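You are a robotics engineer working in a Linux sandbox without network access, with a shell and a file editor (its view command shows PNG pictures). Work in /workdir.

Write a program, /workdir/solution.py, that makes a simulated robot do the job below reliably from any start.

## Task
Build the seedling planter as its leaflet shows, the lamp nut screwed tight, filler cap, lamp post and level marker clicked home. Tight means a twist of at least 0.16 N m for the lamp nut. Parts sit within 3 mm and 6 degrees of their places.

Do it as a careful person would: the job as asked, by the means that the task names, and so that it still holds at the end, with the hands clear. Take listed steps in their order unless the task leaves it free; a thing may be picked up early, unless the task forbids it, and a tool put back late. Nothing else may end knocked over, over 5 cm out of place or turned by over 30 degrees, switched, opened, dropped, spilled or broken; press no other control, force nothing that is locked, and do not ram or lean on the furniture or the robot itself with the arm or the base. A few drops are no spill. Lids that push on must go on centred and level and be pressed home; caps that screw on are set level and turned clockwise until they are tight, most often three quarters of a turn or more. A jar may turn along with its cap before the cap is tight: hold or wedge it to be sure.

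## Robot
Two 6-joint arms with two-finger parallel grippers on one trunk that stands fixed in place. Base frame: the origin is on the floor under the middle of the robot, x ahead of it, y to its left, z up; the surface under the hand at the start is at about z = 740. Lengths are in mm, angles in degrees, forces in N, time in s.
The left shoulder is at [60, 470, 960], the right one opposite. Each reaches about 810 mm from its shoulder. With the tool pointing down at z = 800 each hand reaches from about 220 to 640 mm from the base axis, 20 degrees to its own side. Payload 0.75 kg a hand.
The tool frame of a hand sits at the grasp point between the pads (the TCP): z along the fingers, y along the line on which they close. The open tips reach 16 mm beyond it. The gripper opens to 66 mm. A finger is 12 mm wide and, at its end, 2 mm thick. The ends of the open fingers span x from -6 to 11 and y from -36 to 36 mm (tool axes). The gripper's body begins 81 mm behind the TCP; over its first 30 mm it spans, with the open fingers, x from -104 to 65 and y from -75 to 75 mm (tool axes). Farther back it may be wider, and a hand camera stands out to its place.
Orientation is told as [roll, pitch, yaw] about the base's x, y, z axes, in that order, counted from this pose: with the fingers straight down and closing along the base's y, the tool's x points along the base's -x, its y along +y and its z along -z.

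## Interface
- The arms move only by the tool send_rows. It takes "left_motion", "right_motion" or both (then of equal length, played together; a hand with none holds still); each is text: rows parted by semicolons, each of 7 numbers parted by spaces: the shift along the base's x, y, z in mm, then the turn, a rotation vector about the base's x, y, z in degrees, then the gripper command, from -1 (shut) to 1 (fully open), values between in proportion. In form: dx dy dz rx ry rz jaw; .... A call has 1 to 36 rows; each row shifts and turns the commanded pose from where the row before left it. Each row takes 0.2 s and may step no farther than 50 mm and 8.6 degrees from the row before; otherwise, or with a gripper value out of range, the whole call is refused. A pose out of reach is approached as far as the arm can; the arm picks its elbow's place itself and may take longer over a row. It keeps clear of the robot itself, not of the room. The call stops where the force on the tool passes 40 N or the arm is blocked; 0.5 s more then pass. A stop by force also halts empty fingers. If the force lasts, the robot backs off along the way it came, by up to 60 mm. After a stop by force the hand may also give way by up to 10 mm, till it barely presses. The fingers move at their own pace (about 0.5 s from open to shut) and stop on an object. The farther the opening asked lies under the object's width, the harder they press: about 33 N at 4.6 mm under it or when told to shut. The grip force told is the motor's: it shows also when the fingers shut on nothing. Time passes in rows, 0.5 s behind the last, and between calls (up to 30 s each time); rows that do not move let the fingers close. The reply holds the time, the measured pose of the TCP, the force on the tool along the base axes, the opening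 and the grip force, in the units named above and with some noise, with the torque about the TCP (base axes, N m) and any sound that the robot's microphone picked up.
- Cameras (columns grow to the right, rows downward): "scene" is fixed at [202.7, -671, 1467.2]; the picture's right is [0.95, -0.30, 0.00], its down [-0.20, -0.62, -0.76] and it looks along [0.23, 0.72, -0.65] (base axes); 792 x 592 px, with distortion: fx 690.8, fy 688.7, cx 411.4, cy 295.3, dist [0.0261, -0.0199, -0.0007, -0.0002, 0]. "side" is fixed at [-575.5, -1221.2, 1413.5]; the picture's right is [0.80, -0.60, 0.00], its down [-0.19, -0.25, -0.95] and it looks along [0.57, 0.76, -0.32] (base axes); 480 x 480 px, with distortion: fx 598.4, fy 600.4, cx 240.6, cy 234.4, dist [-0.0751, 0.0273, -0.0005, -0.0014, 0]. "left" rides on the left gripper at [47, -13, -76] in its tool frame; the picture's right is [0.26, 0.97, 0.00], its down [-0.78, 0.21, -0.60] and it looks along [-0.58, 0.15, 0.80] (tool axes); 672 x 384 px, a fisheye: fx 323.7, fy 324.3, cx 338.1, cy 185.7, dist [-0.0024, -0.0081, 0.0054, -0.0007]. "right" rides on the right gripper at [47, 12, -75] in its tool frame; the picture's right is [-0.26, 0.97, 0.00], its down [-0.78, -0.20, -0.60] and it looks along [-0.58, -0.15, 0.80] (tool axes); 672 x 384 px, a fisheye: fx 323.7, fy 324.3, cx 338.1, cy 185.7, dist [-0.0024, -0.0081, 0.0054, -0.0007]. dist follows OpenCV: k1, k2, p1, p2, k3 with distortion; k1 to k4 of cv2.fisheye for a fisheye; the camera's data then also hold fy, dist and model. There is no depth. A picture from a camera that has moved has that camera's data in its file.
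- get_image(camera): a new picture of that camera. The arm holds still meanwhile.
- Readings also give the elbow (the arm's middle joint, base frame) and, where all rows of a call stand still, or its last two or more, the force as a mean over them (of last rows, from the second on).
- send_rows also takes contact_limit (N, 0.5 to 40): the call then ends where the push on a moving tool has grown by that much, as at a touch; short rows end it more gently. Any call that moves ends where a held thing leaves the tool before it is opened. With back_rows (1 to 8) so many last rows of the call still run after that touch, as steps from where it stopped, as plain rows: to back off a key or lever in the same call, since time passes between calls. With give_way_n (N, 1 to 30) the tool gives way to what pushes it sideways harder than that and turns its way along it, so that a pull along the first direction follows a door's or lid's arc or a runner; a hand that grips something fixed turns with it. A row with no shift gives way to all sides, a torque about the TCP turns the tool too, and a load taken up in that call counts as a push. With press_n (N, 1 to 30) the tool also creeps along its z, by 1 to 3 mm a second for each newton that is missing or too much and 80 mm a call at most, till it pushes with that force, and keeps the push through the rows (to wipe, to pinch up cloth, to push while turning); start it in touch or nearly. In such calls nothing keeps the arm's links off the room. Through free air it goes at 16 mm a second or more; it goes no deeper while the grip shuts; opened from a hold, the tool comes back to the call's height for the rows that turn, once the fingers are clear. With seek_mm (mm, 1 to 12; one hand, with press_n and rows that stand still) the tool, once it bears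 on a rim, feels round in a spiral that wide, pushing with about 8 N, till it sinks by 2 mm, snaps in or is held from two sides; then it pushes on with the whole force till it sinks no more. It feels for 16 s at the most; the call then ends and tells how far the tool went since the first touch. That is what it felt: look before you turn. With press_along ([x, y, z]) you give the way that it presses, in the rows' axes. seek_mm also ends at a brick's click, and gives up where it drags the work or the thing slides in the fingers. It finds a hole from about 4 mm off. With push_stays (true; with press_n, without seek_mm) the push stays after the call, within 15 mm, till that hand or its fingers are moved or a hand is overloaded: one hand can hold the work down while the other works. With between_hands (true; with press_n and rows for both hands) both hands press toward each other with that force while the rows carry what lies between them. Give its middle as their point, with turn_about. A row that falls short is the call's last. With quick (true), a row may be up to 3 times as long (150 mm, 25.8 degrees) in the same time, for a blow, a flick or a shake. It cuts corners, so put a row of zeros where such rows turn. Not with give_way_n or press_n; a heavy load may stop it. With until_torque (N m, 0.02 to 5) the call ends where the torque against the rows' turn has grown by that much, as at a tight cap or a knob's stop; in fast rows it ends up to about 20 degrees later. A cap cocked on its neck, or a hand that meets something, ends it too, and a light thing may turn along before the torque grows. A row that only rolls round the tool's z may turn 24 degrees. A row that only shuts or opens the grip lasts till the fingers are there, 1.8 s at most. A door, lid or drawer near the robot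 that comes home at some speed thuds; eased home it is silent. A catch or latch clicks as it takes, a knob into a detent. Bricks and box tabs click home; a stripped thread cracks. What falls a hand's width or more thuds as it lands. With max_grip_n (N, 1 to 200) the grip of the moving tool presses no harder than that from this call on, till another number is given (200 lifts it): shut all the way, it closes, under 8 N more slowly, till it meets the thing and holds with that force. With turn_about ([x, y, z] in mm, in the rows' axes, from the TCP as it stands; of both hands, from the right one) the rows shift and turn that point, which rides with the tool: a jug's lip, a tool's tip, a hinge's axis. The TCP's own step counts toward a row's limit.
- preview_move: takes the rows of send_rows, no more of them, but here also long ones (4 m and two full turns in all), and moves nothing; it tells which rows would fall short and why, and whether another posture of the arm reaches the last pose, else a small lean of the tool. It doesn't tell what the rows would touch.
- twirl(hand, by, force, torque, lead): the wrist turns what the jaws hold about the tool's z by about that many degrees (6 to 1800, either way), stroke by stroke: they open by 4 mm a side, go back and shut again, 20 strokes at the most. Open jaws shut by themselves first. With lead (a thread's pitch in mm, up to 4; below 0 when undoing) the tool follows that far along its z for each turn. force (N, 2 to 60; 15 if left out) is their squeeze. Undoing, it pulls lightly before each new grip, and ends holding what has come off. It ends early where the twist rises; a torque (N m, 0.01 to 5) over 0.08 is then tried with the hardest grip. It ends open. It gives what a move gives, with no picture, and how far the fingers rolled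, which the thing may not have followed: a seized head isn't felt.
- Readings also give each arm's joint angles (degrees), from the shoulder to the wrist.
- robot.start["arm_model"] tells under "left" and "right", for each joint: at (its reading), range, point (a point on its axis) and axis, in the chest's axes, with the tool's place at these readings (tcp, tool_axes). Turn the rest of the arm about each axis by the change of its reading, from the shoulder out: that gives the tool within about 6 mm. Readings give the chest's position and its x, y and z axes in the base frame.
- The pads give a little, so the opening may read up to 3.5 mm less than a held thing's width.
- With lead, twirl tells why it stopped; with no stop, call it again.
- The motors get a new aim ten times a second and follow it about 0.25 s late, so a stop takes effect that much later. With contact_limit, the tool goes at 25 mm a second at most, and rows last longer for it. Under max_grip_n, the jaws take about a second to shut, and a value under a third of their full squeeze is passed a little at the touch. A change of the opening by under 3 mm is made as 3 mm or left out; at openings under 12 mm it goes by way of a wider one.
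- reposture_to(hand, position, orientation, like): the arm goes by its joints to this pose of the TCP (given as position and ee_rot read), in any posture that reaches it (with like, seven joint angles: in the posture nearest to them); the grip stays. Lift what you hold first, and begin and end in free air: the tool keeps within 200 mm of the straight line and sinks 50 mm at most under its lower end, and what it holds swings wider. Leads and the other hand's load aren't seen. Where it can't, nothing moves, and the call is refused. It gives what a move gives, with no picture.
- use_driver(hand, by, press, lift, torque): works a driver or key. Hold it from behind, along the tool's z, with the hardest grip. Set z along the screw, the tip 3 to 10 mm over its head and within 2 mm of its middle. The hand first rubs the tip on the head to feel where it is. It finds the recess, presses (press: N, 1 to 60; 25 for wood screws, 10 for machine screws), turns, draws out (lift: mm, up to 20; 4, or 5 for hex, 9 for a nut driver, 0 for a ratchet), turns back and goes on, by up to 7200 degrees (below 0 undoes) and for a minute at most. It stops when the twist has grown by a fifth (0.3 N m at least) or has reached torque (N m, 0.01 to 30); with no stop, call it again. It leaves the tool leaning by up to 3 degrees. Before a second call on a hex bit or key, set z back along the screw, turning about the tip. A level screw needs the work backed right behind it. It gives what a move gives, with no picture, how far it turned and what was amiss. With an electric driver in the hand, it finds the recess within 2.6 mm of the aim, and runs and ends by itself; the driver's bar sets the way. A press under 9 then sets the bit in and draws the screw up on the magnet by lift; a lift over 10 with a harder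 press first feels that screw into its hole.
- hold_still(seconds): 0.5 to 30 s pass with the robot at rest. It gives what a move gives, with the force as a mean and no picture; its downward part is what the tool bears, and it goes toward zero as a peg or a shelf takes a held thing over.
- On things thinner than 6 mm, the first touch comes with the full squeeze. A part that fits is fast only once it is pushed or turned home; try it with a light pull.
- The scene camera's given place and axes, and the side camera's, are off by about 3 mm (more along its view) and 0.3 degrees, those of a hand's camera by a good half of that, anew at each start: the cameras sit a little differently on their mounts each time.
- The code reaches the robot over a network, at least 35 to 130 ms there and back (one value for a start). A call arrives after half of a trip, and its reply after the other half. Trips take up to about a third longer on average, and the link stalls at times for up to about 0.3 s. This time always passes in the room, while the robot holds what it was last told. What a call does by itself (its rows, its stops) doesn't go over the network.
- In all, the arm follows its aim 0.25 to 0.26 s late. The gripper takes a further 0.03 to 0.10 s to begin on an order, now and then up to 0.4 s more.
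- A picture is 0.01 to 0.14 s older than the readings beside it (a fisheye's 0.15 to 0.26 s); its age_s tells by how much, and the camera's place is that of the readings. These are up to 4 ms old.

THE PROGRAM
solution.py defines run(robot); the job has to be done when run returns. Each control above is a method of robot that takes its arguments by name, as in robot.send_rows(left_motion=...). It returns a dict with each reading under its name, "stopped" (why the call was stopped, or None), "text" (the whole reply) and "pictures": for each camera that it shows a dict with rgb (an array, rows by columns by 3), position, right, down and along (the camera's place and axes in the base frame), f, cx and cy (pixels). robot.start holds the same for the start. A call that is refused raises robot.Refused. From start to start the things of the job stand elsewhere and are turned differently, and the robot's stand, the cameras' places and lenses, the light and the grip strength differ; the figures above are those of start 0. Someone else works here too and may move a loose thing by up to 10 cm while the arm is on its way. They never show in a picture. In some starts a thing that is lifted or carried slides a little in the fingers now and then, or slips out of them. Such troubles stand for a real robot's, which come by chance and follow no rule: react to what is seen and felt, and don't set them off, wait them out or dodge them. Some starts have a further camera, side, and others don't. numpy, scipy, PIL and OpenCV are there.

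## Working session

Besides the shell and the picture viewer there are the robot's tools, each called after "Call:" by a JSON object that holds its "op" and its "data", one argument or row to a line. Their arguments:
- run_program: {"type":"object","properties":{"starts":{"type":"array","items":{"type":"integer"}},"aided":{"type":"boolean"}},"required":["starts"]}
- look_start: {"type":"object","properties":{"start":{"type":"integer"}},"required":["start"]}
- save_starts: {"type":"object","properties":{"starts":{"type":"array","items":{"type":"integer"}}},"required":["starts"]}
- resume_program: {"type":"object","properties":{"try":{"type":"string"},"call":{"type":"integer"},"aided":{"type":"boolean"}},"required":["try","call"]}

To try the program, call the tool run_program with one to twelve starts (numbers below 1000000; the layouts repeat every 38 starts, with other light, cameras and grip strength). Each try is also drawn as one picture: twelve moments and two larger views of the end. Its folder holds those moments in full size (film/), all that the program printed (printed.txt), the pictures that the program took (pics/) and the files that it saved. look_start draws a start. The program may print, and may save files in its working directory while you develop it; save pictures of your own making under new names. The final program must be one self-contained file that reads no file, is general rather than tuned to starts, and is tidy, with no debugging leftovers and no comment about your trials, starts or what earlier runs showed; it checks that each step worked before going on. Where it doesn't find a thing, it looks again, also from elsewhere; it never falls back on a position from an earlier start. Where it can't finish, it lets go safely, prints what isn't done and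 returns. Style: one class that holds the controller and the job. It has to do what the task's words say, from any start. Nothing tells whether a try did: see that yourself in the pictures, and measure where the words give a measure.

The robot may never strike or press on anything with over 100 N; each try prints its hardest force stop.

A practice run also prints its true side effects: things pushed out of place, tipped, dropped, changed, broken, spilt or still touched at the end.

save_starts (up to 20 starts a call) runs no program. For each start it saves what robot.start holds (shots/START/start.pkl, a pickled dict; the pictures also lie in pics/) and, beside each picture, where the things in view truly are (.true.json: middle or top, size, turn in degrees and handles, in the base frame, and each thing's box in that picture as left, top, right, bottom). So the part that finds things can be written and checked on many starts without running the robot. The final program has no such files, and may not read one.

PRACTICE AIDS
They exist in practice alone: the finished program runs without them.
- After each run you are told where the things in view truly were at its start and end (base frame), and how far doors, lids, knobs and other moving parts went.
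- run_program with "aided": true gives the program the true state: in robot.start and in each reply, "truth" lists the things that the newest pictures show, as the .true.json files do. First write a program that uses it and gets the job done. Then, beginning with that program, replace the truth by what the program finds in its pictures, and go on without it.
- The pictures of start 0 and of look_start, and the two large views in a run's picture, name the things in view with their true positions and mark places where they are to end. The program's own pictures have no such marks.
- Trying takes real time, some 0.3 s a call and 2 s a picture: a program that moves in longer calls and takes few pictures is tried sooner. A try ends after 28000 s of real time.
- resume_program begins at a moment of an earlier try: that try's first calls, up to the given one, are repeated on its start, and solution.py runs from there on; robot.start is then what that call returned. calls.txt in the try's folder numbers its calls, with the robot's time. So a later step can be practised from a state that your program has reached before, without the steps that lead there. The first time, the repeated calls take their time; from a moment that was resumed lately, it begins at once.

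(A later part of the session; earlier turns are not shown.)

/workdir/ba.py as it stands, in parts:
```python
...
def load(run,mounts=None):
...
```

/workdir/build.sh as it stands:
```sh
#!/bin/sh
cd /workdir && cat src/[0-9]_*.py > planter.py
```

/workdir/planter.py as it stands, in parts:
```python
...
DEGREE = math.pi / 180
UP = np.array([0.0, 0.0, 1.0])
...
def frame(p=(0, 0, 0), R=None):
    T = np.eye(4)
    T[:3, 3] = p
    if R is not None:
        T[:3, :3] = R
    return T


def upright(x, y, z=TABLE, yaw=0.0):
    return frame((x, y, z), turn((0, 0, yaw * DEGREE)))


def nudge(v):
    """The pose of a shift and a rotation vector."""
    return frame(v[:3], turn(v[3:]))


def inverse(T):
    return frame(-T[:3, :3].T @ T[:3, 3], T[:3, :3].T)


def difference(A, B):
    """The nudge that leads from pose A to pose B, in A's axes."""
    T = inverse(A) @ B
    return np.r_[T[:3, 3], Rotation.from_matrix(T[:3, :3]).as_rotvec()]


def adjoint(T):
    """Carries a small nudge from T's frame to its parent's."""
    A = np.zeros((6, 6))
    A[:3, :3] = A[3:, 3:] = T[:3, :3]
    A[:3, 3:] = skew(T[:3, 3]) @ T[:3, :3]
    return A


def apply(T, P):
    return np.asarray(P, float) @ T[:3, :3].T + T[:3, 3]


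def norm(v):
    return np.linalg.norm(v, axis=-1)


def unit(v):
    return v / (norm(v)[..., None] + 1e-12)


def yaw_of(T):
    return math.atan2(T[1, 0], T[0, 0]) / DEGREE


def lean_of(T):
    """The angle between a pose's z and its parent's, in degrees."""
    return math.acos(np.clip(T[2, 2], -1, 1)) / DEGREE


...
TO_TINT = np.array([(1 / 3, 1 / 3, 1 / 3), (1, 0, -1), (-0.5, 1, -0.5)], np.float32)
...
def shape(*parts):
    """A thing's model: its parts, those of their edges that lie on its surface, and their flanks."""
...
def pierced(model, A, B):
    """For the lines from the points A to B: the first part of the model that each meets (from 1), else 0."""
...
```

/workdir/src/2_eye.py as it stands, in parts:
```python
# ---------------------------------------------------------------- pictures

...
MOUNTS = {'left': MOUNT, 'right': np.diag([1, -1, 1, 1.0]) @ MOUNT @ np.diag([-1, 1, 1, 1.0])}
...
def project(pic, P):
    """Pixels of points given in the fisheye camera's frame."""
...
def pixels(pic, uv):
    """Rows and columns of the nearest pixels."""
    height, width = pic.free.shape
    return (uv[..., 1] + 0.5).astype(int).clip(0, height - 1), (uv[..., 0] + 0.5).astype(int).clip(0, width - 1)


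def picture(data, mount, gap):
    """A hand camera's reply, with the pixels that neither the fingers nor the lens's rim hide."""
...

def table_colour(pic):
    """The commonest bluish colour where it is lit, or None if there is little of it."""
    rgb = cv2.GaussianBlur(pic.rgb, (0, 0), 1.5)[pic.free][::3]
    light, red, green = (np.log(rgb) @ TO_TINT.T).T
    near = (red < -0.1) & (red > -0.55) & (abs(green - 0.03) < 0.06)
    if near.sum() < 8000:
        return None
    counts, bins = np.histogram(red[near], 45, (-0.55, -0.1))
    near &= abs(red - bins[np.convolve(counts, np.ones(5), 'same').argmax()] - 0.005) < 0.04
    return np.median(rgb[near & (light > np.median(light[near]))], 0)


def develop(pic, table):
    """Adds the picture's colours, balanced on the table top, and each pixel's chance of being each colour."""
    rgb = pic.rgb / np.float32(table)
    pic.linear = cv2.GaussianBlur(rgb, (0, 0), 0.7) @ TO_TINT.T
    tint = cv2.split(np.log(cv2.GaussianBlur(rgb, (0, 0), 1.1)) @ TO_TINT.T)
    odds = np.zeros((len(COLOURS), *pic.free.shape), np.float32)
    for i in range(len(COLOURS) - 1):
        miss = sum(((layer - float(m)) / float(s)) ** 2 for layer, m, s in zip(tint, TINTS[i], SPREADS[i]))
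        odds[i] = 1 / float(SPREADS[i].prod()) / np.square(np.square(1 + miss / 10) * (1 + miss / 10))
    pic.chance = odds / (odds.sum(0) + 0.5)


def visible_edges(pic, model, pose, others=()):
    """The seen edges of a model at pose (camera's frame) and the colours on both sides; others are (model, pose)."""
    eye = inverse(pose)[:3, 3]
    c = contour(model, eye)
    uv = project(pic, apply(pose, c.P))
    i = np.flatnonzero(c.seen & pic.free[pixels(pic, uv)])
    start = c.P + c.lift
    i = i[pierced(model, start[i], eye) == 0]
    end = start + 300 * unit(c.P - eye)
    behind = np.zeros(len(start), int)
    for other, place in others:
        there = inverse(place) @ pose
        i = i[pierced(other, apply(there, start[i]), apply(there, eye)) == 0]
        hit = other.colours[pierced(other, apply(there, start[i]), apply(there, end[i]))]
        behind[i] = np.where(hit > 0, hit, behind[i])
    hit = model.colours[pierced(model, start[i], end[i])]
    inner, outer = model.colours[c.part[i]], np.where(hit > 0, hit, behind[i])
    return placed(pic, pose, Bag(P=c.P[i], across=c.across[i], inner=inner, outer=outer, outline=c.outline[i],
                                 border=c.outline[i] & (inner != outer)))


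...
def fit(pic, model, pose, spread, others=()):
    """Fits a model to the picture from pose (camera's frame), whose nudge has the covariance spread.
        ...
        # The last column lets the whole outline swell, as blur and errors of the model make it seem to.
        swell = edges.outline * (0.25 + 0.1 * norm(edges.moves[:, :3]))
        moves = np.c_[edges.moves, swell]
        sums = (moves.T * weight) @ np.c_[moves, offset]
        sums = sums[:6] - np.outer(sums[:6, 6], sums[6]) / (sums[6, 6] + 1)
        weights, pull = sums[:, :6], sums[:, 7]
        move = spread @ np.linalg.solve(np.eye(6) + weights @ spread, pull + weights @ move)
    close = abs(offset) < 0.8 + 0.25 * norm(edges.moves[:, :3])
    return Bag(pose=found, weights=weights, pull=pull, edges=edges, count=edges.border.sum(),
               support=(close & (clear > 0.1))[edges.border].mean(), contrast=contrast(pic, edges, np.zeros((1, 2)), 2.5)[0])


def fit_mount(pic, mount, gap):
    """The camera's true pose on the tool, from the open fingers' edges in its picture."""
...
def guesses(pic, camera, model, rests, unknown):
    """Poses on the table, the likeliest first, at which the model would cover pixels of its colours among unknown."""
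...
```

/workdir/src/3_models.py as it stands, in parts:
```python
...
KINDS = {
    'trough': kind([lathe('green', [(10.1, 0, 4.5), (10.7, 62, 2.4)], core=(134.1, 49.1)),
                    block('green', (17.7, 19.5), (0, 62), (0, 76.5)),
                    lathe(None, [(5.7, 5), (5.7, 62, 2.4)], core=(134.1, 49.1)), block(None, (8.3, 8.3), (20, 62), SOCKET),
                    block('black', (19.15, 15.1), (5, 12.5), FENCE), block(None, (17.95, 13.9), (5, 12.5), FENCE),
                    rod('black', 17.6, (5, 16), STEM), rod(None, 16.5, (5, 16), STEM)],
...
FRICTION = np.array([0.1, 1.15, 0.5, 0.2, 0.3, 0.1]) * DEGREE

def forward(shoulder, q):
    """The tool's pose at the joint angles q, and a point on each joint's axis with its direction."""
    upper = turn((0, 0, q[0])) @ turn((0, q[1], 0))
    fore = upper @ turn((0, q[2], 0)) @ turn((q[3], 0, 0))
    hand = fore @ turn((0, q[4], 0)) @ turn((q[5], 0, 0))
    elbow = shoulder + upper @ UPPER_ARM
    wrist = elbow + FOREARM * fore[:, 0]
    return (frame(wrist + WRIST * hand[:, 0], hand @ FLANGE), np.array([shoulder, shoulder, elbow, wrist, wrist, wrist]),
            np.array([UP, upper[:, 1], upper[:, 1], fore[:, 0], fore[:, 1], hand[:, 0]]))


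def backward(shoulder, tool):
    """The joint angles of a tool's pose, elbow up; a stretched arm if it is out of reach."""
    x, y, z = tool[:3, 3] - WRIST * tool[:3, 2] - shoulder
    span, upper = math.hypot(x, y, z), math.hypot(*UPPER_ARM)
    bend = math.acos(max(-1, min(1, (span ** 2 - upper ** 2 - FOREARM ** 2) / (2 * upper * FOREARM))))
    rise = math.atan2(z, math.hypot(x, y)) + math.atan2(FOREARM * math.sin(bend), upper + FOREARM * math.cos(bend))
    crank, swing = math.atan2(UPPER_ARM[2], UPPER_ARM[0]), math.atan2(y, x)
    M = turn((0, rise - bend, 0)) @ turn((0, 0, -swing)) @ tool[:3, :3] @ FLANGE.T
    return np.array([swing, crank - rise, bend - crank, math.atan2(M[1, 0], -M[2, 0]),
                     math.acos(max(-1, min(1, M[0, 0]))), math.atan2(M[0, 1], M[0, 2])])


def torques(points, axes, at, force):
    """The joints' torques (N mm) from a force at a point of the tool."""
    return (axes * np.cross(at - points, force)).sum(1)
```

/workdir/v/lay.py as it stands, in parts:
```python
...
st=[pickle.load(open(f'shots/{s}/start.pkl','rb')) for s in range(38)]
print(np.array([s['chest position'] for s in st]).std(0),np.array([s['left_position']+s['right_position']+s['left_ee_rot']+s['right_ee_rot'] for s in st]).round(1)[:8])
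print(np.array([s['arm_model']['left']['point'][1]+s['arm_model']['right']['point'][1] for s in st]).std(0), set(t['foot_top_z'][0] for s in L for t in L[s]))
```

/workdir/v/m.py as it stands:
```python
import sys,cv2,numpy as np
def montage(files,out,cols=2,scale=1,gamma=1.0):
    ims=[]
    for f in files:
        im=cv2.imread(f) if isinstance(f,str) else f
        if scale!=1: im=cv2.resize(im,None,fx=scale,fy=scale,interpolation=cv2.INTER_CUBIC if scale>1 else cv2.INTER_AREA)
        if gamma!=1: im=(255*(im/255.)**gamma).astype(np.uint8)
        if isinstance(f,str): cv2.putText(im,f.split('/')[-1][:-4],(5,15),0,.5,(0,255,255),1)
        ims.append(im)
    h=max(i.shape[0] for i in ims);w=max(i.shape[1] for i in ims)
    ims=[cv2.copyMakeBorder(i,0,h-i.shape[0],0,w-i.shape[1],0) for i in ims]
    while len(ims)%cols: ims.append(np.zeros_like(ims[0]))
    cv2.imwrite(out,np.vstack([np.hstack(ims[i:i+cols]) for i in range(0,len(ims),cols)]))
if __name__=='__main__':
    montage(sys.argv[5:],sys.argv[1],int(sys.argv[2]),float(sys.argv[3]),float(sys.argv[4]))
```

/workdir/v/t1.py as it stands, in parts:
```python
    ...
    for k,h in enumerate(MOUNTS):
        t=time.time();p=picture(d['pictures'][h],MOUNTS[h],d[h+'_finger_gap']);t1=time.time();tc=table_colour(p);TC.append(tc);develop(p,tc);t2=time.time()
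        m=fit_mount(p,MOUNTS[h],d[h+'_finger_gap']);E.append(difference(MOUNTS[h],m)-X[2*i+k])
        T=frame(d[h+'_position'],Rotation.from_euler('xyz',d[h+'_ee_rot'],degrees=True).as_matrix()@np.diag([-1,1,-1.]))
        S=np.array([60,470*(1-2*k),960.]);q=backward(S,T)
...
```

```bash
cd /workdir && python - <<'EOF'
import re
s=open('src/2_eye.py').read()
a=s.index('def table_colour(pic):');b=s.index('def develop(')
s=s[:a]+'''def table_colour(pic, about, reach):
    """Log brightness, redness and greenness of the lit table top, sought within reach of about; None if little is seen."""
    tint = np.log(cv2.GaussianBlur(pic.rgb, (0, 0), 1.5)[pic.free][::3]) @ TO_TINT.T
    tint = tint[(abs(tint[:, 1] - about[1]) < reach) & (abs(tint[:, 2] - about[2]) < 0.06) & (tint[:, 0] > 3.9)]
    if len(tint) < 2500:
        return None
    counts, bins = np.histogram(tint[:, 1], 45, (-0.55, -0.1))
    tint = tint[abs(tint[:, 1] - bins[np.convolve(counts, np.ones(5), 'same').argmax()] - 0.005) < 0.04]
    return np.median(tint[tint[:, 0] >= np.median(tint[:, 0])], 0) if len(tint) else None


'''+s[b:]
s=s.replace("rgb = pic.rgb / np.float32(table)","rgb = pic.rgb / np.float32(np.exp(np.linalg.solve(TO_TINT, table)))")
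open('src/2_eye.py','w').write(s)
import pickle
d=pickle.load(open('shots/3/start.pkl','rb'));print(d['arm_model']['left']['point'],d['chest position'],[k for k in d])
EOF
cat > src/4_class.py <<'EOF'
class Trouble(Exception):
    """A step did not work."""


class Builder:
    """The controller and the job."""

    def __init__(self, robot):
        self.robot = robot
        self.x, self.P = np.zeros(0), np.zeros((0, 0))
        self.hands = [self.new_hand(name) for name in MOUNTS]
        self.things = [Bag(name=name, kind=kind, model=kind.model, slot=self.new_states(np.zeros(6)), parent=None,
                           base=None, known=False, seen=False, done=False)
                       for name, kind in KINDS.items() for _ in range(kind.count)]
        self.fixtures = []
        self.read(robot.start)
        for hand in self.hands:
            self.trust_readings(hand)
            hand.looked = hand.q

    def new_hand(self, name):
        """An arm's state. Its errors are: joint offsets, their sag under weight, the base's shift, and a local rest."""
        start = self.robot.start
        points = np.add(start['arm_model'][name]['point'], start['chest position'])
        errors = np.r_[np.array([0.5, 1, 1, 1.5, 3, 2.5]) * DEGREE, np.array([0, 0.06, 0.06, 0.3, 0.3, 0]) * DEGREE,
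                       7, 5, 4, LOCAL_ERROR]
        return Bag(name=name, shoulder=np.r_[points[0, :2], points[1, 2]], slot=self.new_states(errors),
                   mount=MOUNTS[name], tables=[], opening=66.0, held=None, side=np.zeros(6),
                   lag=np.c_[np.zeros(6), FRICTION], lag_doubt=np.einsum('j,ab->jab', FRICTION ** 2, np.diag([1, 0.06])))

    def all(self, name):
        return [thing for thing in self.things if thing.name == name]

    def the(self, name):
        return self.all(name)[0]

    # ------------------------------------------------------------ driving

    def read(self, reply):
        for hand in self.hands:
            R = Rotation.from_euler('xyz', reply[hand.name + '_ee_rot'], degrees=True).as_matrix() * [-1, 1, -1]
            hand.q = backward(hand.shoulder, frame(reply[hand.name + '_position'], R))
            hand.gap = reply[hand.name + '_finger_gap']

    def trust_readings(self, hand):
        """Takes the commanded pose anew from the readings, as is needed after the robot has changed it."""
        hand.aim = forward(hand.shoulder, hand.q + hand.lag[:, 0])[0]
        hand.lag_doubt[:, 0, 0] += FRICTION ** 2

    def send(self, hand, aims, **options):
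        """Sends the commanded pose through these joint angles. Returns whether all rows ran."""
        rows = []
        for aim in aims:
            goal = forward(hand.shoulder, aim)[0]
            step = np.r_[goal[:3, 3] - hand.aim[:3, 3], hand.aim[:3, :3] @ difference(hand.aim, goal)[3:] / DEGREE]
            n = int(max(norm(step[:3]) / 49, norm(step[3:]) / 8.5)) + 1
            rows += [' '.join('%.4f' % v for v in (*step / n, hand.opening / 33 - 1))] * n
            hand.aim = goal
        for i in range(0, len(rows), 36):
            reply = self.robot.send_rows(**{hand.name + '_motion': ';'.join(rows[i:i + 36])}, **options)
            self.read(reply)
            if reply['stopped'] or 'out of reach' in reply['text']:
                self.trust_readings(hand)
                return False
        return True

    def drive(self, hand, path, free=True):
        """Moves along a path of joint angles, a row each, with each joint's aim ahead of it by its friction.

        The lag that is left after a move through free air refines the joints' offset and friction.
        """
        start, at, aims = hand.q, hand.q, []
        for q in path:
            moves = abs(q - at) > 0.025 * DEGREE
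            side = np.where(moves, np.sign(q - at), hand.side)
            if not aims and (side != hand.side).any():
                aims.append(at + hand.lag[:, 0] + side * hand.lag[:, 1])
            hand.side, at = side, np.where(moves, q, at)
            aims.append(at + hand.lag[:, 0] + side * hand.lag[:, 1])
        whole = self.send(hand, aims + aims[-1:])
        way = min(norm(at - start), 1.0)
        hand.lag_doubt += np.einsum('j,ab->jab', FRICTION ** 2 + (0.2 * DEGREE) ** 2, np.diag([0.3, 0.03]) * (way + 0.003))
        if whole and free:
            for j in np.flatnonzero(at != start):
                edge = np.array([1, hand.side[j]])
                gain = hand.lag_doubt[j] @ edge / (edge @ hand.lag_doubt[j] @ edge + (0.04 * DEGREE) ** 2)
                hand.lag[j] += gain * (at[j] - hand.q[j])
                hand.lag_doubt[j] -= np.outer(gain, edge @ hand.lag_doubt[j])
            hand.lag[:, 1] = hand.lag[:, 1].clip(0.3 * FRICTION, 2.5 * FRICTION)
        return whole

    def glide(self, hand, goal, step=12.0, free=True):
        """Moves the tool straight to a true pose, step mm a row, and slower at the end."""
        start = self.pose(hand)
        way = difference(start, goal)
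        n = int(max(norm(way[:3]), 150 * norm(way[3:])) / step) + 1
        shares = np.r_[np.arange(1, n) / n, 1 - 0.3 / n, 1] if n > 1 else [1]
        return self.drive(hand, [self.joints(hand, start @ nudge(way * share)) for share in shares], free)

    def settle(self, hand, goal, point, tolerance):
        """Brings the tool to a true pose until its point is within tolerance, sideways, of where it should be."""
        for _ in range(6):
            here = self.pose(hand)
            miss = apply(goal, point) - apply(here, point)
            if norm(miss * [1, 1, 0.3]) < tolerance and norm(difference(here, goal)[3:]) < (0.3 + tolerance) * DEGREE:
                break
            self.glide(hand, goal)

    def grip(self, hand, opening):
        hand.opening = opening
        self.send(hand, [backward(hand.shoulder, hand.aim)] * 3)

    # ------------------------------------------------------------ where things are

    def new_states(self, spreads):
        n = len(self.x)
        self.x, self.P = np.r_[self.x, 0 * spreads], block_diag(self.P, np.diag(spreads ** 2))
        return slice(n, len(self.x))

    def sag(self, hand, q):
        """The weight on each joint, in N m."""
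        tool, points, axes = forward(hand.shoulder, q)
        weights = [(tool[:3, 3] - 110 * tool[:3, 2], 6), (points[3], 3), (points[2], 2)]
        return sum(torques(points, axes, at, -0.008 * UP) * (np.arange(6) < joints) for at, joints in weights)

    def locate(self, node):
        """The true pose of a hand or thing, and how the filter's states nudge it in the base frame."""
        if node is None:
            return np.eye(4), np.zeros((6, len(self.x)))
        x = self.x[node.slot]
        if hasattr(node, 'shoulder'):
            sag = self.sag(node, node.q)
            T, points, axes = forward(node.shoulder + x[12:15], node.q + x[:6] + sag * x[6:12])
            T, twists = T @ nudge(x[15:]), np.c_[np.cross(points, axes), axes].T
            J = np.zeros((6, len(self.x)))
            J[:, node.slot] = np.c_[twists, twists * sag, np.eye(6, 3), adjoint(T)]
        else:
            T, J = self.locate(node.parent)
            T = T @ node.base @ nudge(x)
            J[:, node.slot] += adjoint(T)
        return T, J

    def pose(self, node):
        return self.locate(node)[0]

    def joints(self, hand, tool):
        """The readings at which the tool truly has this pose."""
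        x = self.x[hand.slot]
        q = backward(hand.shoulder + x[12:15], tool @ inverse(nudge(x[15:]))) - x[:6]
        return q - self.sag(hand, q) * x[6:12]

    def put(self, thing, parent, base, spreads):
        """Notes that a thing is at base in its parent's frame, to within spreads (mm, degrees)."""
        thing.parent, thing.base, thing.known = parent, base, True
        self.x[thing.slot] = self.P[thing.slot] = self.P[:, thing.slot] = 0
        self.loosen(thing, spreads)

    def loosen(self, thing, spreads):
        self.P[thing.slot, thing.slot] += np.diag((np.array(spreads) * [1, 1, 1, DEGREE, DEGREE, DEGREE]) ** 2)

    def relative(self, hand, thing):
        """A thing's pose in a hand camera's frame, and how the filter's states nudge it."""
        (tool, by_hand), (T, by_thing) = self.locate(hand), self.locate(thing)
        return inverse(tool @ hand.mount) @ T, adjoint(inverse(T)) @ (by_thing - by_hand)

    def absorb(self, hand, thing, found):
        """Updates the filter with a fit."""
        centred = adjoint(frame(thing.model.middle))
        floor = centred @ np.diag(FIT_ERROR ** 2) @ centred.T
        prior = self.x
        for _ in range(3):
            pose, J = self.relative(hand, thing)
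            gain = self.P @ J.T @ np.linalg.inv(np.eye(6) + found.weights @ (J @ self.P @ J.T + floor))
            self.x = prior + gain @ (found.pull + found.weights @ (difference(pose, found.pose) + J @ (self.x - prior)))
        self.P = self.P - gain @ found.weights @ J @ self.P
        self.P = (self.P + self.P.T) / 2

    # ------------------------------------------------------------ looking

    def photograph(self, hand):
        data = self.robot.get_image(camera=hand.name)['pictures'][hand.name]
        pic = picture(data, hand.mount, hand.gap)
        usual = np.median(hand.tables, 0) if hand.tables else np.array([4.8, -0.32, 0.03])
        table = table_colour(pic, usual, 0.05 if hand.tables else 0.22)
        if table is not None:
            hand.tables.append(table)
            usual = np.r_[table[0], np.median(hand.tables, 0)[1:]]
        develop(pic, usual)
        return pic

    def match(self, pic, hand, thing):
        """Fits a thing's model to a picture, from where the filter expects it."""
        pose, J = self.relative(hand, thing)
        middle = apply(pose, thing.model.middle)
        if norm(middle) > 520 + thing.model.size or middle[2] < -thing.model.size:
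            return None
        others = []
        for other in self.things:
            if other.known and other is not thing:
                place = self.relative(hand, other)[0]
                there = apply(place, other.model.middle)
                if norm(unit(there) - unit(middle)) < other.model.size / norm(there) + thing.model.size / norm(middle):
                    others.append((other.model, place))
        return fit(pic, thing.model, pose, J @ self.P @ J.T, others)

    def look(self, hand, *wanted):
        """Takes a picture, follows the wanted things and those on the table, and seeks the missing ones.

        Returns whether all wanted things were seen.
        """
        pic = self.photograph(hand)
        local = slice(hand.slot.stop - 6, hand.slot.stop)
        kept = math.exp(-norm(hand.q - hand.looked) / 0.5 - 0.02)
        hand.looked = hand.q
        self.x[local] *= kept
        self.P[local] *= kept
        self.P[:, local] *= kept
        self.P[local, local] += np.diag(LOCAL_ERROR ** 2) * (1 - kept ** 2)
        for thing in self.things:
            thing.seen = False
        lying = [t for t in self.things if t.known and t.parent is None and all(t is not w for w in wanted)]
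        for thing in [t for t in wanted if t.known] + lying:
            if thing.parent is None:
                self.loosen(thing, [0.3, 0.3, 0.02, 0.01, 0.01, 0.1])
            found = self.match(pic, hand, thing)
            if found and found.support > 0.5:
                self.absorb(hand, thing, found)
                thing.seen = True
            elif found and thing.parent is None and found.support < 0.35 and found.share > 0.6:
                thing.known = False
        for thing in self.things:
            if not thing.known:
                self.discover(pic, hand, thing)
        return all(thing.seen for thing in wanted)

    def discover(self, pic, hand, thing):
        """Seeks a thing among the pixels that no known thing explains."""
        covered = np.zeros(pic.free.shape, np.uint8)
        for other in self.things:
            if other.known:
                uv = project(pic, apply(self.relative(hand, other)[0], other.model.P)).astype(np.int32)
                for part in np.unique(other.model.part):
                    cv2.fillConvexPoly(covered, cv2.convexHull(uv[other.model.part == part]), 1)
        unknown = pic.free & (cv2.dilate(covered, np.ones((5, 5), np.uint8)) == 0)
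        fold = thing.kind.fold
        yaws = [0] if fold == 24 else np.arange(0, 360 / fold, 12 if fold == 1 else 22.5)
        rests = [upright(0, 0, yaw=yaw) for yaw in yaws]
        last, best = thing.base, None
        for guess in guesses(pic, self.pose(hand) @ hand.mount, thing.model, rests, unknown):
            self.put(thing, None, guess, [8, 8, 0.3, 0.1, 0.1, 8 * (fold < 24)])
            found = self.match(pic, hand, thing)
            if found and found.support > 0.65 and found.contrast > 0.4 and found.share > 0.5 and found.count > 20:
                if best is None or found.support + found.contrast > best[0]:
                    best = found.support + found.contrast, guess, found
        thing.known, thing.base = False, last
        if best:
            self.put(thing, None, best[1], [20, 20, 0.3, 0.1, 0.1, 15 * (fold < 24)])
            self.absorb(hand, thing, best[2])
            thing.seen = True

EOF
cat >> src/3_models.py <<'EOF'
# What the arm's error model leaves over, and the least error of a fit.
LOCAL_ERROR = np.array([0.6, 0.6, 0.6, 0.12 * DEGREE, 0.12 * DEGREE, 0.12 * DEGREE])
FIT_ERROR = np.array([0.15, 0.15, 0.2, 0.15 * DEGREE, 0.15 * DEGREE, 0.1 * DEGREE])


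EOF
python - <<'EOF'
s=open('/workdir/src/2_eye.py').read()
s=s.replace("""    return Bag(pose=found, weights=weights, pull=pull, edges=edges, count=edges.border.sum(),
""","""    return Bag(pose=found, weights=weights, pull=pull, edges=edges, count=edges.border.sum(), share=edges.share,
""")
s=s.replace("""                                 border=c.outline[i] & (inner != outer)))""","""                                 border=c.outline[i] & (inner != outer), share=len(i) / len(bare)))""")
s=s.replace("""    i = np.flatnonzero(c.seen & pic.free[pixels(pic, uv)])
    start = c.P + c.lift
    i = i[pierced(model, start[i], eye) == 0]
""","""    start = c.P + c.lift
    bare = np.flatnonzero(c.seen)
    bare = bare[pierced(model, start[bare], eye) == 0]
    i = bare[pic.free[pixels(pic, uv[bare])]]
""").replace("len(i) / len(bare)","len(i) / max(len(bare), 1)")
open('/workdir/src/2_eye.py','w').write(s)
EOF
cat > dbg.py <<'EOF'
"""debug helpers: overlay of fits"""
import planter
from planter import *
np.set_printoptions(precision=2,suppress=True,linewidth=200)
def overlay(pic,fits,scale=1.5,gamma=.75,text=''):
    im=cv2.resize((255*(np.clip(pic.rgb[:,:,::-1]-3,0,255)/255.)**gamma).astype(np.uint8),None,fx=scale,fy=scale,interpolation=cv2.INTER_CUBIC)
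    for name,f,ok in fits:
        e=f.edges
        for u,b in zip((e.uv+.5)*scale-.5,e.border):
            im[int(np.clip(round(u[1]),0,im.shape[0]-1)),int(np.clip(round(u[0]),0,im.shape[1]-1))]=((0,255,0) if b else (0,255,255)) if ok else (0,0,255)
        c=e.uv.mean(0)*scale;cv2.putText(im,'%s %.2f %.2f'%(name[:4],f.support,f.contrast),(int(c[0])-30,int(e.uv[:,1].max()*scale)+10),0,.36,(255,255,0) if ok else (0,0,255),1)
    cv2.putText(im,text,(5,15),0,.5,(0,255,255),1)
    return im
def fmt(T): return '(%.1f,%.1f,%.1f y%.1f l%.1f)'%(*T[:3,3],yaw_of(T),lean_of(T))
EOF
./build.sh && cat > v/t2.py <<'EOF'
import sys;sys.path.insert(0,'/workdir')
from dbg import *
import pickle,time
log=pickle.load(open('runs/006_start1/log.pkl','rb'))
class R:
    start=log[0]['r']
    def get_image(s,camera): return {'pictures':{camera:s.pic}}
class B(Builder):
    def photograph(s,h): s.pic=super().photograph(h);s.fits=[];return s.pic
    def match(s,pic,h,t):
        f=super().match(pic,h,t)
        if f: s.fits.append([t.name,f,False])
        return f
    def absorb(s,h,t,f):
        for e in s.fits:
            if e[1] is f: e[2]=True
        super().absorb(h,t,f)
r=R();b=B(r);H={h.name:h for h in b.hands};ims=[]
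for h in b.hands:
    r.pic=r.start['pictures'][h.name];h.mount=fit_mount(b.photograph(h),h.mount,h.gap)
seq=[dict(h=h,pic=r.start['pictures'][h],r=r.start) for h in H]+[l for l in log if l['tag']=='pic' and l['h'] in H]
for i,l in enumerate(seq):
    r.pic=l['pic'];b.read(l['r']);t=time.time();b.look(H[l['h']])
    print(i,l['h'][0],'%.1fs'%(time.time()-t),' '.join('%s%s:%.2f/%.2f'%('' if ok else '!',n[:3],f.support,f.contrast) for n,f,ok in b.fits if ok or f.support>.5 or i>12),'MISSING',[t.name for t in b.things if not t.known])
    cv2.imwrite('v/o%02d.png'%i,overlay(b.pic,b.fits,text=str(i)))
for t in b.things:
    if t.known: print(t.name,fmt(b.pose(t)),end='; ')
for h in b.hands: x=b.x[h.slot];print('\n',x[:12]/DEGREE,x[12:15])
print([(t['name'],t['centre']) for t in pickle.load(open('v/layouts.pkl','rb'))[1]])
EOF
python v/t2.py
```

```text
[[60.0, 470.0, -48.0], [60.0, 470.0, 0.0], [60.0, 470.0, 0.0], [112.3, 380.7, 287.8], [213.1, 208.6, 303.1], [263.5, 122.6, 310.7], [263.0, 123.6, 206.0]] [0.0, 0.1, 960.0] ['stopped', 'text', 'time_s', 'left_position', 'left_ee_rot', 'left_contact_force', 'left_ft_torque', 'left_finger_gap', 'left_grip_force', 'left_joint angles', 'left_elbow', 'right_position', 'right_ee_rot', 'right_contact_force', 'right_ft_torque', 'right_finger_gap', 'right_grip_force', 'right_joint angles', 'right_elbow', 'chest position', 'chest axes', 'pictures', 'arm_model']
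0 l 1.8s !tro:0.70/0.66 dec:0.99/0.94 !dec:0.64/0.59 !dec:0.56/0.55 !hea:0.64/0.84 pum:0.96/0.78 !pot:0.97/0.81 pot:1.00/0.87 pot:0.97/0.81 plu:0.85/0.85 flo:0.77/0.79 !flo:0.55/0.33 cap:0.93/0.96 nut:0.79/0.80 !mar:0.77/0.94 mar:0.77/0.95 MISSING ['trough', 'head', 'post', 'pot', 'pot', 'plug', 'plug', 'plug', 'dome', 'dome', 'dome', 'dome']
1 r 1.2s dec:0.96/0.92 pum:0.97/0.76 pot:1.00/0.09 flo:0.84/0.91 cap:0.96/0.98 nut:1.00/0.92 mar:0.73/0.98 hea:0.74/0.85 !dom:0.54/0.53 !dom:0.77/0.65 dom:0.78/0.66 !dom:0.57/0.54 !dom:0.57/0.54 !dom:0.57/0.54 MISSING ['trough', 'post', 'pot', 'pot', 'plug', 'plug', 'plug', 'dome', 'dome', 'dome']
2 l 0.9s dec:0.81/0.89 hea:0.82/0.50 nut:0.82/0.64 mar:1.00/0.82 !pot:1.00/0.93 !pot:1.00/0.94 pot:1.00/0.94 MISSING ['trough', 'post', 'pot', 'plug', 'plug', 'plug', 'dome', 'dome', 'dome']
3 l 0.9s dec:0.82/0.68 pot:1.00/0.84 nut:0.68/0.50 mar:1.00/0.64 MISSING ['trough', 'post', 'pot', 'plug', 'plug', 'plug', 'dome', 'dome', 'dome']
4 l 1.0s hea:0.67/0.60 nut:0.84/0.43 mar:1.00/0.86 MISSING ['trough', 'post', 'pot', 'plug', 'plug', 'plug', 'dome', 'dome', 'dome']
5 l 0.8s dec:0.98/0.80 MISSING ['trough', 'post', 'pot', 'plug', 'plug', 'plug', 'dome', 'dome', 'dome']
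6 l 1.0s dec:0.80/0.89 pot:1.00/0.48 pot:1.00/0.92 plu:0.57/0.25 !pot:0.91/0.80 pot:0.91/0.81 !pot:0.90/0.80 !plu:0.91/0.93 plu:0.91/0.93 !plu:0.91/0.92 MISSING ['trough', 'post', 'plug', 'plug', 'dome', 'dome', 'dome']
7 l 0.9s dec:0.84/0.86 pum:0.89/0.69 pot:1.00/0.77 pot:1.00/0.32 flo:0.78/0.25 MISSING ['trough', 'post', 'plug', 'plug', 'dome', 'dome', 'dome']
8 l 0.4s dec:0.94/0.68 pum:0.99/0.69 flo:0.68/0.33 cap:0.93/0.64 nut:0.58/0.59 mar:0.97/0.80 MISSING ['trough', 'head', 'post', 'plug', 'plug', 'dome', 'dome', 'dome']
9 l 0.5s dec:0.78/0.79 pum:0.98/0.79 pot:1.00/0.91 pot:1.00/0.95 pot:0.95/0.59 plu:1.00/0.97 flo:0.72/0.53 cap:0.79/0.79 MISSING ['trough', 'head', 'post', 'plug', 'plug', 'dome', 'dome', 'dome']
10 l 0.7s dec:0.97/0.56 pum:0.96/0.63 pot:1.00/0.88 flo:0.80/0.56 cap:0.97/0.85 MISSING ['trough', 'head', 'post', 'plug', 'plug', 'dome', 'dome', 'dome']
11 l 1.3s dec:1.00/0.43 flo:0.93/0.47 cap:0.96/0.95 nut:0.69/0.62 mar:1.00/0.84 hea:0.75/0.61 !hea:0.56/0.12 MISSING ['trough', 'post', 'plug', 'plug', 'dome', 'dome', 'dome']
12 l 0.9s dec:0.92/0.54 hea:0.54/-0.00 pum:0.94/0.80 pot:1.00/0.69 flo:0.71/0.10 cap:1.00/0.73 tro:0.91/0.74 MISSING ['post', 'plug', 'plug', 'dome', 'dome', 'dome']
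13 l 0.3s tro:0.90/0.67 hea:0.76/0.73 flo:0.78/0.33 cap:0.98/0.83 nut:0.62/0.48 mar:0.90/0.75 !dom:0.13/0.10 !dom:0.32/0.17 !dom:0.13/0.10 !dom:0.32/0.17 !dom:0.13/0.10 !dom:0.32/0.17 MISSING ['post', 'plug', 'plug', 'dome', 'dome', 'dome']
14 l 0.2s tro:0.92/0.64 dec:0.83/0.72 pum:0.87/0.67 pot:1.00/0.70 pot:0.96/0.54 plu:0.93/0.52 !flo:0.25/0.00 cap:1.00/0.52 MISSING ['post', 'plug', 'plug', 'dome', 'dome', 'dome']
15 l 0.2s tro:0.92/0.60 dec:0.93/0.86 pot:0.80/0.68 pot:0.82/0.87 pot:0.99/0.93 pot:1.00/0.90 plu:0.89/0.83 MISSING ['post', 'plug', 'plug', 'dome', 'dome', 'dome']
16 r 0.3s tro:0.80/0.61 hea:0.85/0.92 pum:0.89/0.49 flo:0.76/0.62 !plu:0.39/0.31 !plu:0.37/0.36 !plu:0.39/0.31 !plu:0.37/0.36 !dom:0.47/0.20 !dom:0.47/0.20 !dom:0.47/0.20 MISSING ['post', 'plug', 'plug', 'dome', 'dome', 'dome']
17 r 0.3s tro:0.82/0.64 dec:0.93/0.87 hea:1.00/0.74 pum:0.94/0.70 flo:0.71/0.61 !plu:0.28/0.38 !plu:0.41/0.24 !plu:0.28/0.38 !plu:0.41/0.24 MISSING ['post', 'plug', 'plug', 'dome', 'dome', 'dome']
18 r 0.2s tro:0.97/0.72 dec:0.84/0.98 hea:1.00/0.82 pum:1.00/0.72 !plu:0.18/0.25 MISSING ['post', 'plug', 'plug', 'dome', 'dome', 'dome']
19 r 0.2s tro:0.79/0.49 hea:0.97/0.75 nut:0.69/0.34 mar:0.93/0.94 MISSING ['post', 'plug', 'plug', 'dome', 'dome', 'dome']
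20 r 0.3s tro:0.79/0.65 hea:0.83/0.72 dom:0.92/0.63 nut:0.67/0.32 mar:0.90/0.92 !dom:0.65/0.51 !dom:0.31/0.28 !dom:0.65/0.51 !dom:0.31/0.28 !dom:0.65/0.51 !dom:0.31/0.28 MISSING ['post', 'plug', 'plug', 'dome', 'dome', 'dome']
21 r 0.2s tro:0.85/0.51 dec:0.81/0.69 hea:0.97/0.84 pum:0.98/0.73 flo:0.56/0.72 cap:0.94/0.97 nut:0.73/0.56 mar:0.97/0.92 MISSING ['post', 'plug', 'plug', 'dome', 'dome', 'dome']
22 r 0.2s tro:0.80/0.47 dec:0.61/0.55 hea:0.99/0.69 pum:0.97/0.93 pot:0.82/0.86 flo:0.72/0.64 cap:1.00/0.97 nut:0.71/0.58 mar:1.00/0.91 MISSING ['post', 'plug', 'plug', 'dome', 'dome', 'dome']
23 r 0.4s tro:0.85/0.73 hea:0.99/0.93 dom:0.72/0.50 !plu:0.37/0.32 !plu:0.29/0.28 !plu:0.37/0.32 !plu:0.29/0.28 dom:0.69/0.72 !dom:0.62/0.59 !dom:0.58/0.64 !dom:0.53/0.45 !dom:0.38/0.39 !dom:0.65/0.28 !dom:0.38/0.39 !dom:0.65/0.28 MISSING ['post', 'plug', 'plug', 'dome', 'dome']
24 r 0.4s tro:0.84/0.71 dec:0.96/0.87 hea:0.94/0.97 pum:1.00/0.84 !flo:0.44/0.32 nut:0.69/0.45 !plu:0.44/0.47 !plu:0.22/0.37 !plu:0.44/0.48 !plu:0.44/0.47 !plu:0.22/0.37 !plu:0.44/0.48 !dom:0.70/0.65 !dom:0.68/0.62 !dom:0.13/-0.00 !dom:0.70/0.65 !dom:0.68/0.62 !dom:0.13/-0.00 MISSING ['post', 'plug', 'plug', 'dome', 'dome']
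25 r 0.3s tro:0.78/0.87 hea:0.88/0.76 dom:0.52/0.47 flo:0.66/0.64 cap:1.00/0.95 mar:0.93/0.87 !plu:0.24/0.19 !plu:0.36/0.32 !plu:0.24/0.19 !plu:0.36/0.32 !dom:0.64/0.59 dom:0.65/0.54 !dom:0.42/0.39 !dom:0.42/0.38 !dom:0.24/0.22 MISSING ['post', 'plug', 'plug', 'dome']
26 r 0.3s tro:0.91/0.89 hea:1.00/0.86 dom:0.69/0.59 mar:1.00/0.87 !plu:0.36/0.39 !plu:0.16/0.16 !plu:0.37/0.50 !plu:0.36/0.39 !plu:0.16/0.16 !plu:0.37/0.50 MISSING ['post', 'plug', 'plug', 'dome']
27 r 0.3s hea:0.96/0.61 dom:0.86/0.13 !dom:0.26/0.59 !plu:0.36/0.32 !plu:0.33/0.24 !plu:0.36/0.32 !plu:0.33/0.24 !dom:0.24/0.10 !dom:0.24/0.10 MISSING ['post', 'plug', 'plug', 'dome', 'dome']
28 r 0.3s hea:0.85/0.85 dom:0.55/0.57 !plu:0.21/0.23 !plu:0.18/0.18 !plu:0.16/0.22 !plu:0.21/0.23 !plu:0.18/0.18 !plu:0.16/0.22 !dom:0.36/0.20 !dom:0.22/0.18 !dom:0.24/0.11 !dom:0.36/0.20 !dom:0.22/0.18 !dom:0.24/0.11 MISSING ['post', 'plug', 'plug', 'dome', 'dome']
29 r 0.4s hea:0.89/0.58 dom:0.68/0.76 dom:0.57/0.62 !plu:0.33/0.33 !plu:0.29/0.04 !plu:0.19/0.14 !plu:0.34/0.30 !plu:0.33/0.33 !plu:0.29/0.04 !plu:0.19/0.14 !plu:0.34/0.30 !dom:0.50/0.68 !dom:0.49/0.53 !dom:0.48/0.69 !dom:0.50/0.68 !dom:0.49/0.53 !dom:0.48/0.69 MISSING ['post', 'plug', 'plug', 'dome', 'dome']
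30 r 0.2s hea:0.83/0.66 dom:0.66/0.55 dom:0.51/0.67 !plu:0.29/0.28 !plu:0.29/0.28 !dom:0.77/0.35 !dom:0.77/0.35 MISSING ['post', 'plug', 'plug', 'dome', 'dome']
31 r 0.2s hea:0.82/0.58 !dom:0.47/0.43 !plu:0.32/0.22 !plu:0.32/0.22 !dom:0.23/0.15 !dom:0.21/0.10 !dom:0.23/0.15 !dom:0.21/0.10 MISSING ['post', 'plug', 'plug', 'dome', 'dome']
32 r 0.2s tro:0.89/0.74 dec:0.94/0.68 hea:1.00/0.82 pum:0.97/0.84 dom:0.70/0.67 dom:0.53/0.59 flo:0.57/0.72 cap:1.00/0.97 nut:0.71/0.69 mar:0.90/0.94 dom:0.77/0.70 MISSING ['post', 'plug', 'plug', 'dome']
33 r 0.4s tro:0.94/0.75 hea:1.00/0.90 !plu:0.20/0.22 !plu:0.44/0.28 !plu:0.47/0.29 !plu:0.12/0.12 !plu:0.45/0.31 !plu:0.13/0.11 !plu:0.20/0.22 !plu:0.44/0.28 !plu:0.47/0.29 !plu:0.12/0.12 !plu:0.45/0.31 !plu:0.13/0.11 !dom:0.61/0.76 !dom:0.62/0.70 !dom:0.35/0.22 MISSING ['post', 'plug', 'plug', 'dome']
34 r 0.2s tro:1.00/0.94 dom:0.82/0.80 !dom:0.78/0.80 !dom:0.76/0.78 MISSING ['post', 'plug', 'plug']
35 r 0.2s tro:0.94/0.92 hea:0.98/0.79 dom:0.74/0.73 flo:0.68/0.61 cap:1.00/0.90 !pos:0.08/0.08 !pos:0.14/0.02 !plu:0.24/0.28 !plu:0.24/0.28 MISSING ['post', 'plug', 'plug']
36 r 0.3s dom:0.90/0.85 dom:0.65/0.75 !plu:0.38/0.32 !plu:0.41/0.26 !plu:0.26/0.21 !plu:0.44/0.33 !plu:0.38/0.32 !plu:0.41/0.26 !plu:0.26/0.21 !plu:0.44/0.33 MISSING ['post', 'plug', 'plug']
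37 r 0.3s !tro:0.03/-0.03 !dom:0.18/0.18 !pos:0.24/0.24 !plu:0.51/0.22 !plu:0.21/-0.11 !plu:0.51/0.22 !plu:0.21/-0.11 !dom:0.54/0.72 !dom:0.31/0.27 !dom:0.28/-0.21 MISSING ['post', 'plug', 'plug', 'dome']
trough (550.7,36.3,739.8 y-99.1 l0.2); deck (542.7,276.4,739.6 y4.5 l0.0); head (527.2,-290.7,739.8 y179.3 l0.0); pump (391.3,160.3,740.0 y65.8 l0.1); pot (337.6,299.3,739.9 y0.0 l0.0); pot (592.3,396.8,740.0 y0.0 l0.0); pot (773.2,360.7,739.8 y-0.0 l0.0); pot (484.5,403.5,739.9 y-0.0 l0.0); plug (367.8,384.8,740.1 y-0.0 l0.0); plug (525.6,487.7,740.3 y0.0 l0.0); dome (408.4,-374.2,740.3 y-0.0 l0.0); dome (559.4,-380.9,740.2 y-0.0 l0.0); dome (330.7,-271.2,740.0 y0.0 l0.0); float (407.4,76.5,740.0 y0.0 l0.0); cap (400.2,10.5,740.1 y0.0 l0.0); nut (391.4,-146.3,740.0 y0.0 l0.0); marker (438.4,-119.8,740.2 y-0.0 l0.0); 
 [ 0.    0.06  0.18  0.13  2.45  0.74  0.    0.01 -0.01  0.04  0.06  0.  ] [ 4.91 -1.56  1.13]

 [-0.06  0.67 -0.53 -0.77  2.   -1.81  0.   -0.02 -0.04 -0.02  0.02  0.  ] [-3.82 -0.8   1.06]
[('planter trough', [574.0, 36.0, 771.0]), ('water pump', [397.0, 163.0, 765.0]), ('level float', [413.0, 79.0, 782.0]), ('planter deck', [548.0, 278.0, 757.0]), ('net pot', [342.0, 301.0, 760.0]), ('seedling plug', [372.0, 385.0, 770.0]), ('grow dome', [338.0, -269.0, 760.0]), ('net pot', [489.0, 405.0, 760.0]), ('seedling plug', [528.0, 489.0, 770.0]), ('grow dome', [416.0, -371.0, 760.0]), ('net pot', [596.0, 399.0, 760.0]), ('seedling plug', [607.0, 509.0, 770.0]), ('grow dome', [567.0, -377.0, 760.0]), ('net pot', [777.0, 364.0, 760.0]), ('seedling plug', [694.0, 472.0, 770.0]), ('grow dome', [752.0, -351.0, 760.0])]
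```

```bash
cd /workdir && python v/m.py v/a.png 2 1 1 v/o00.png v/o03.png v/o29.png v/o35.png v/o37.png v/o14.png
```

```text
(no output)
```

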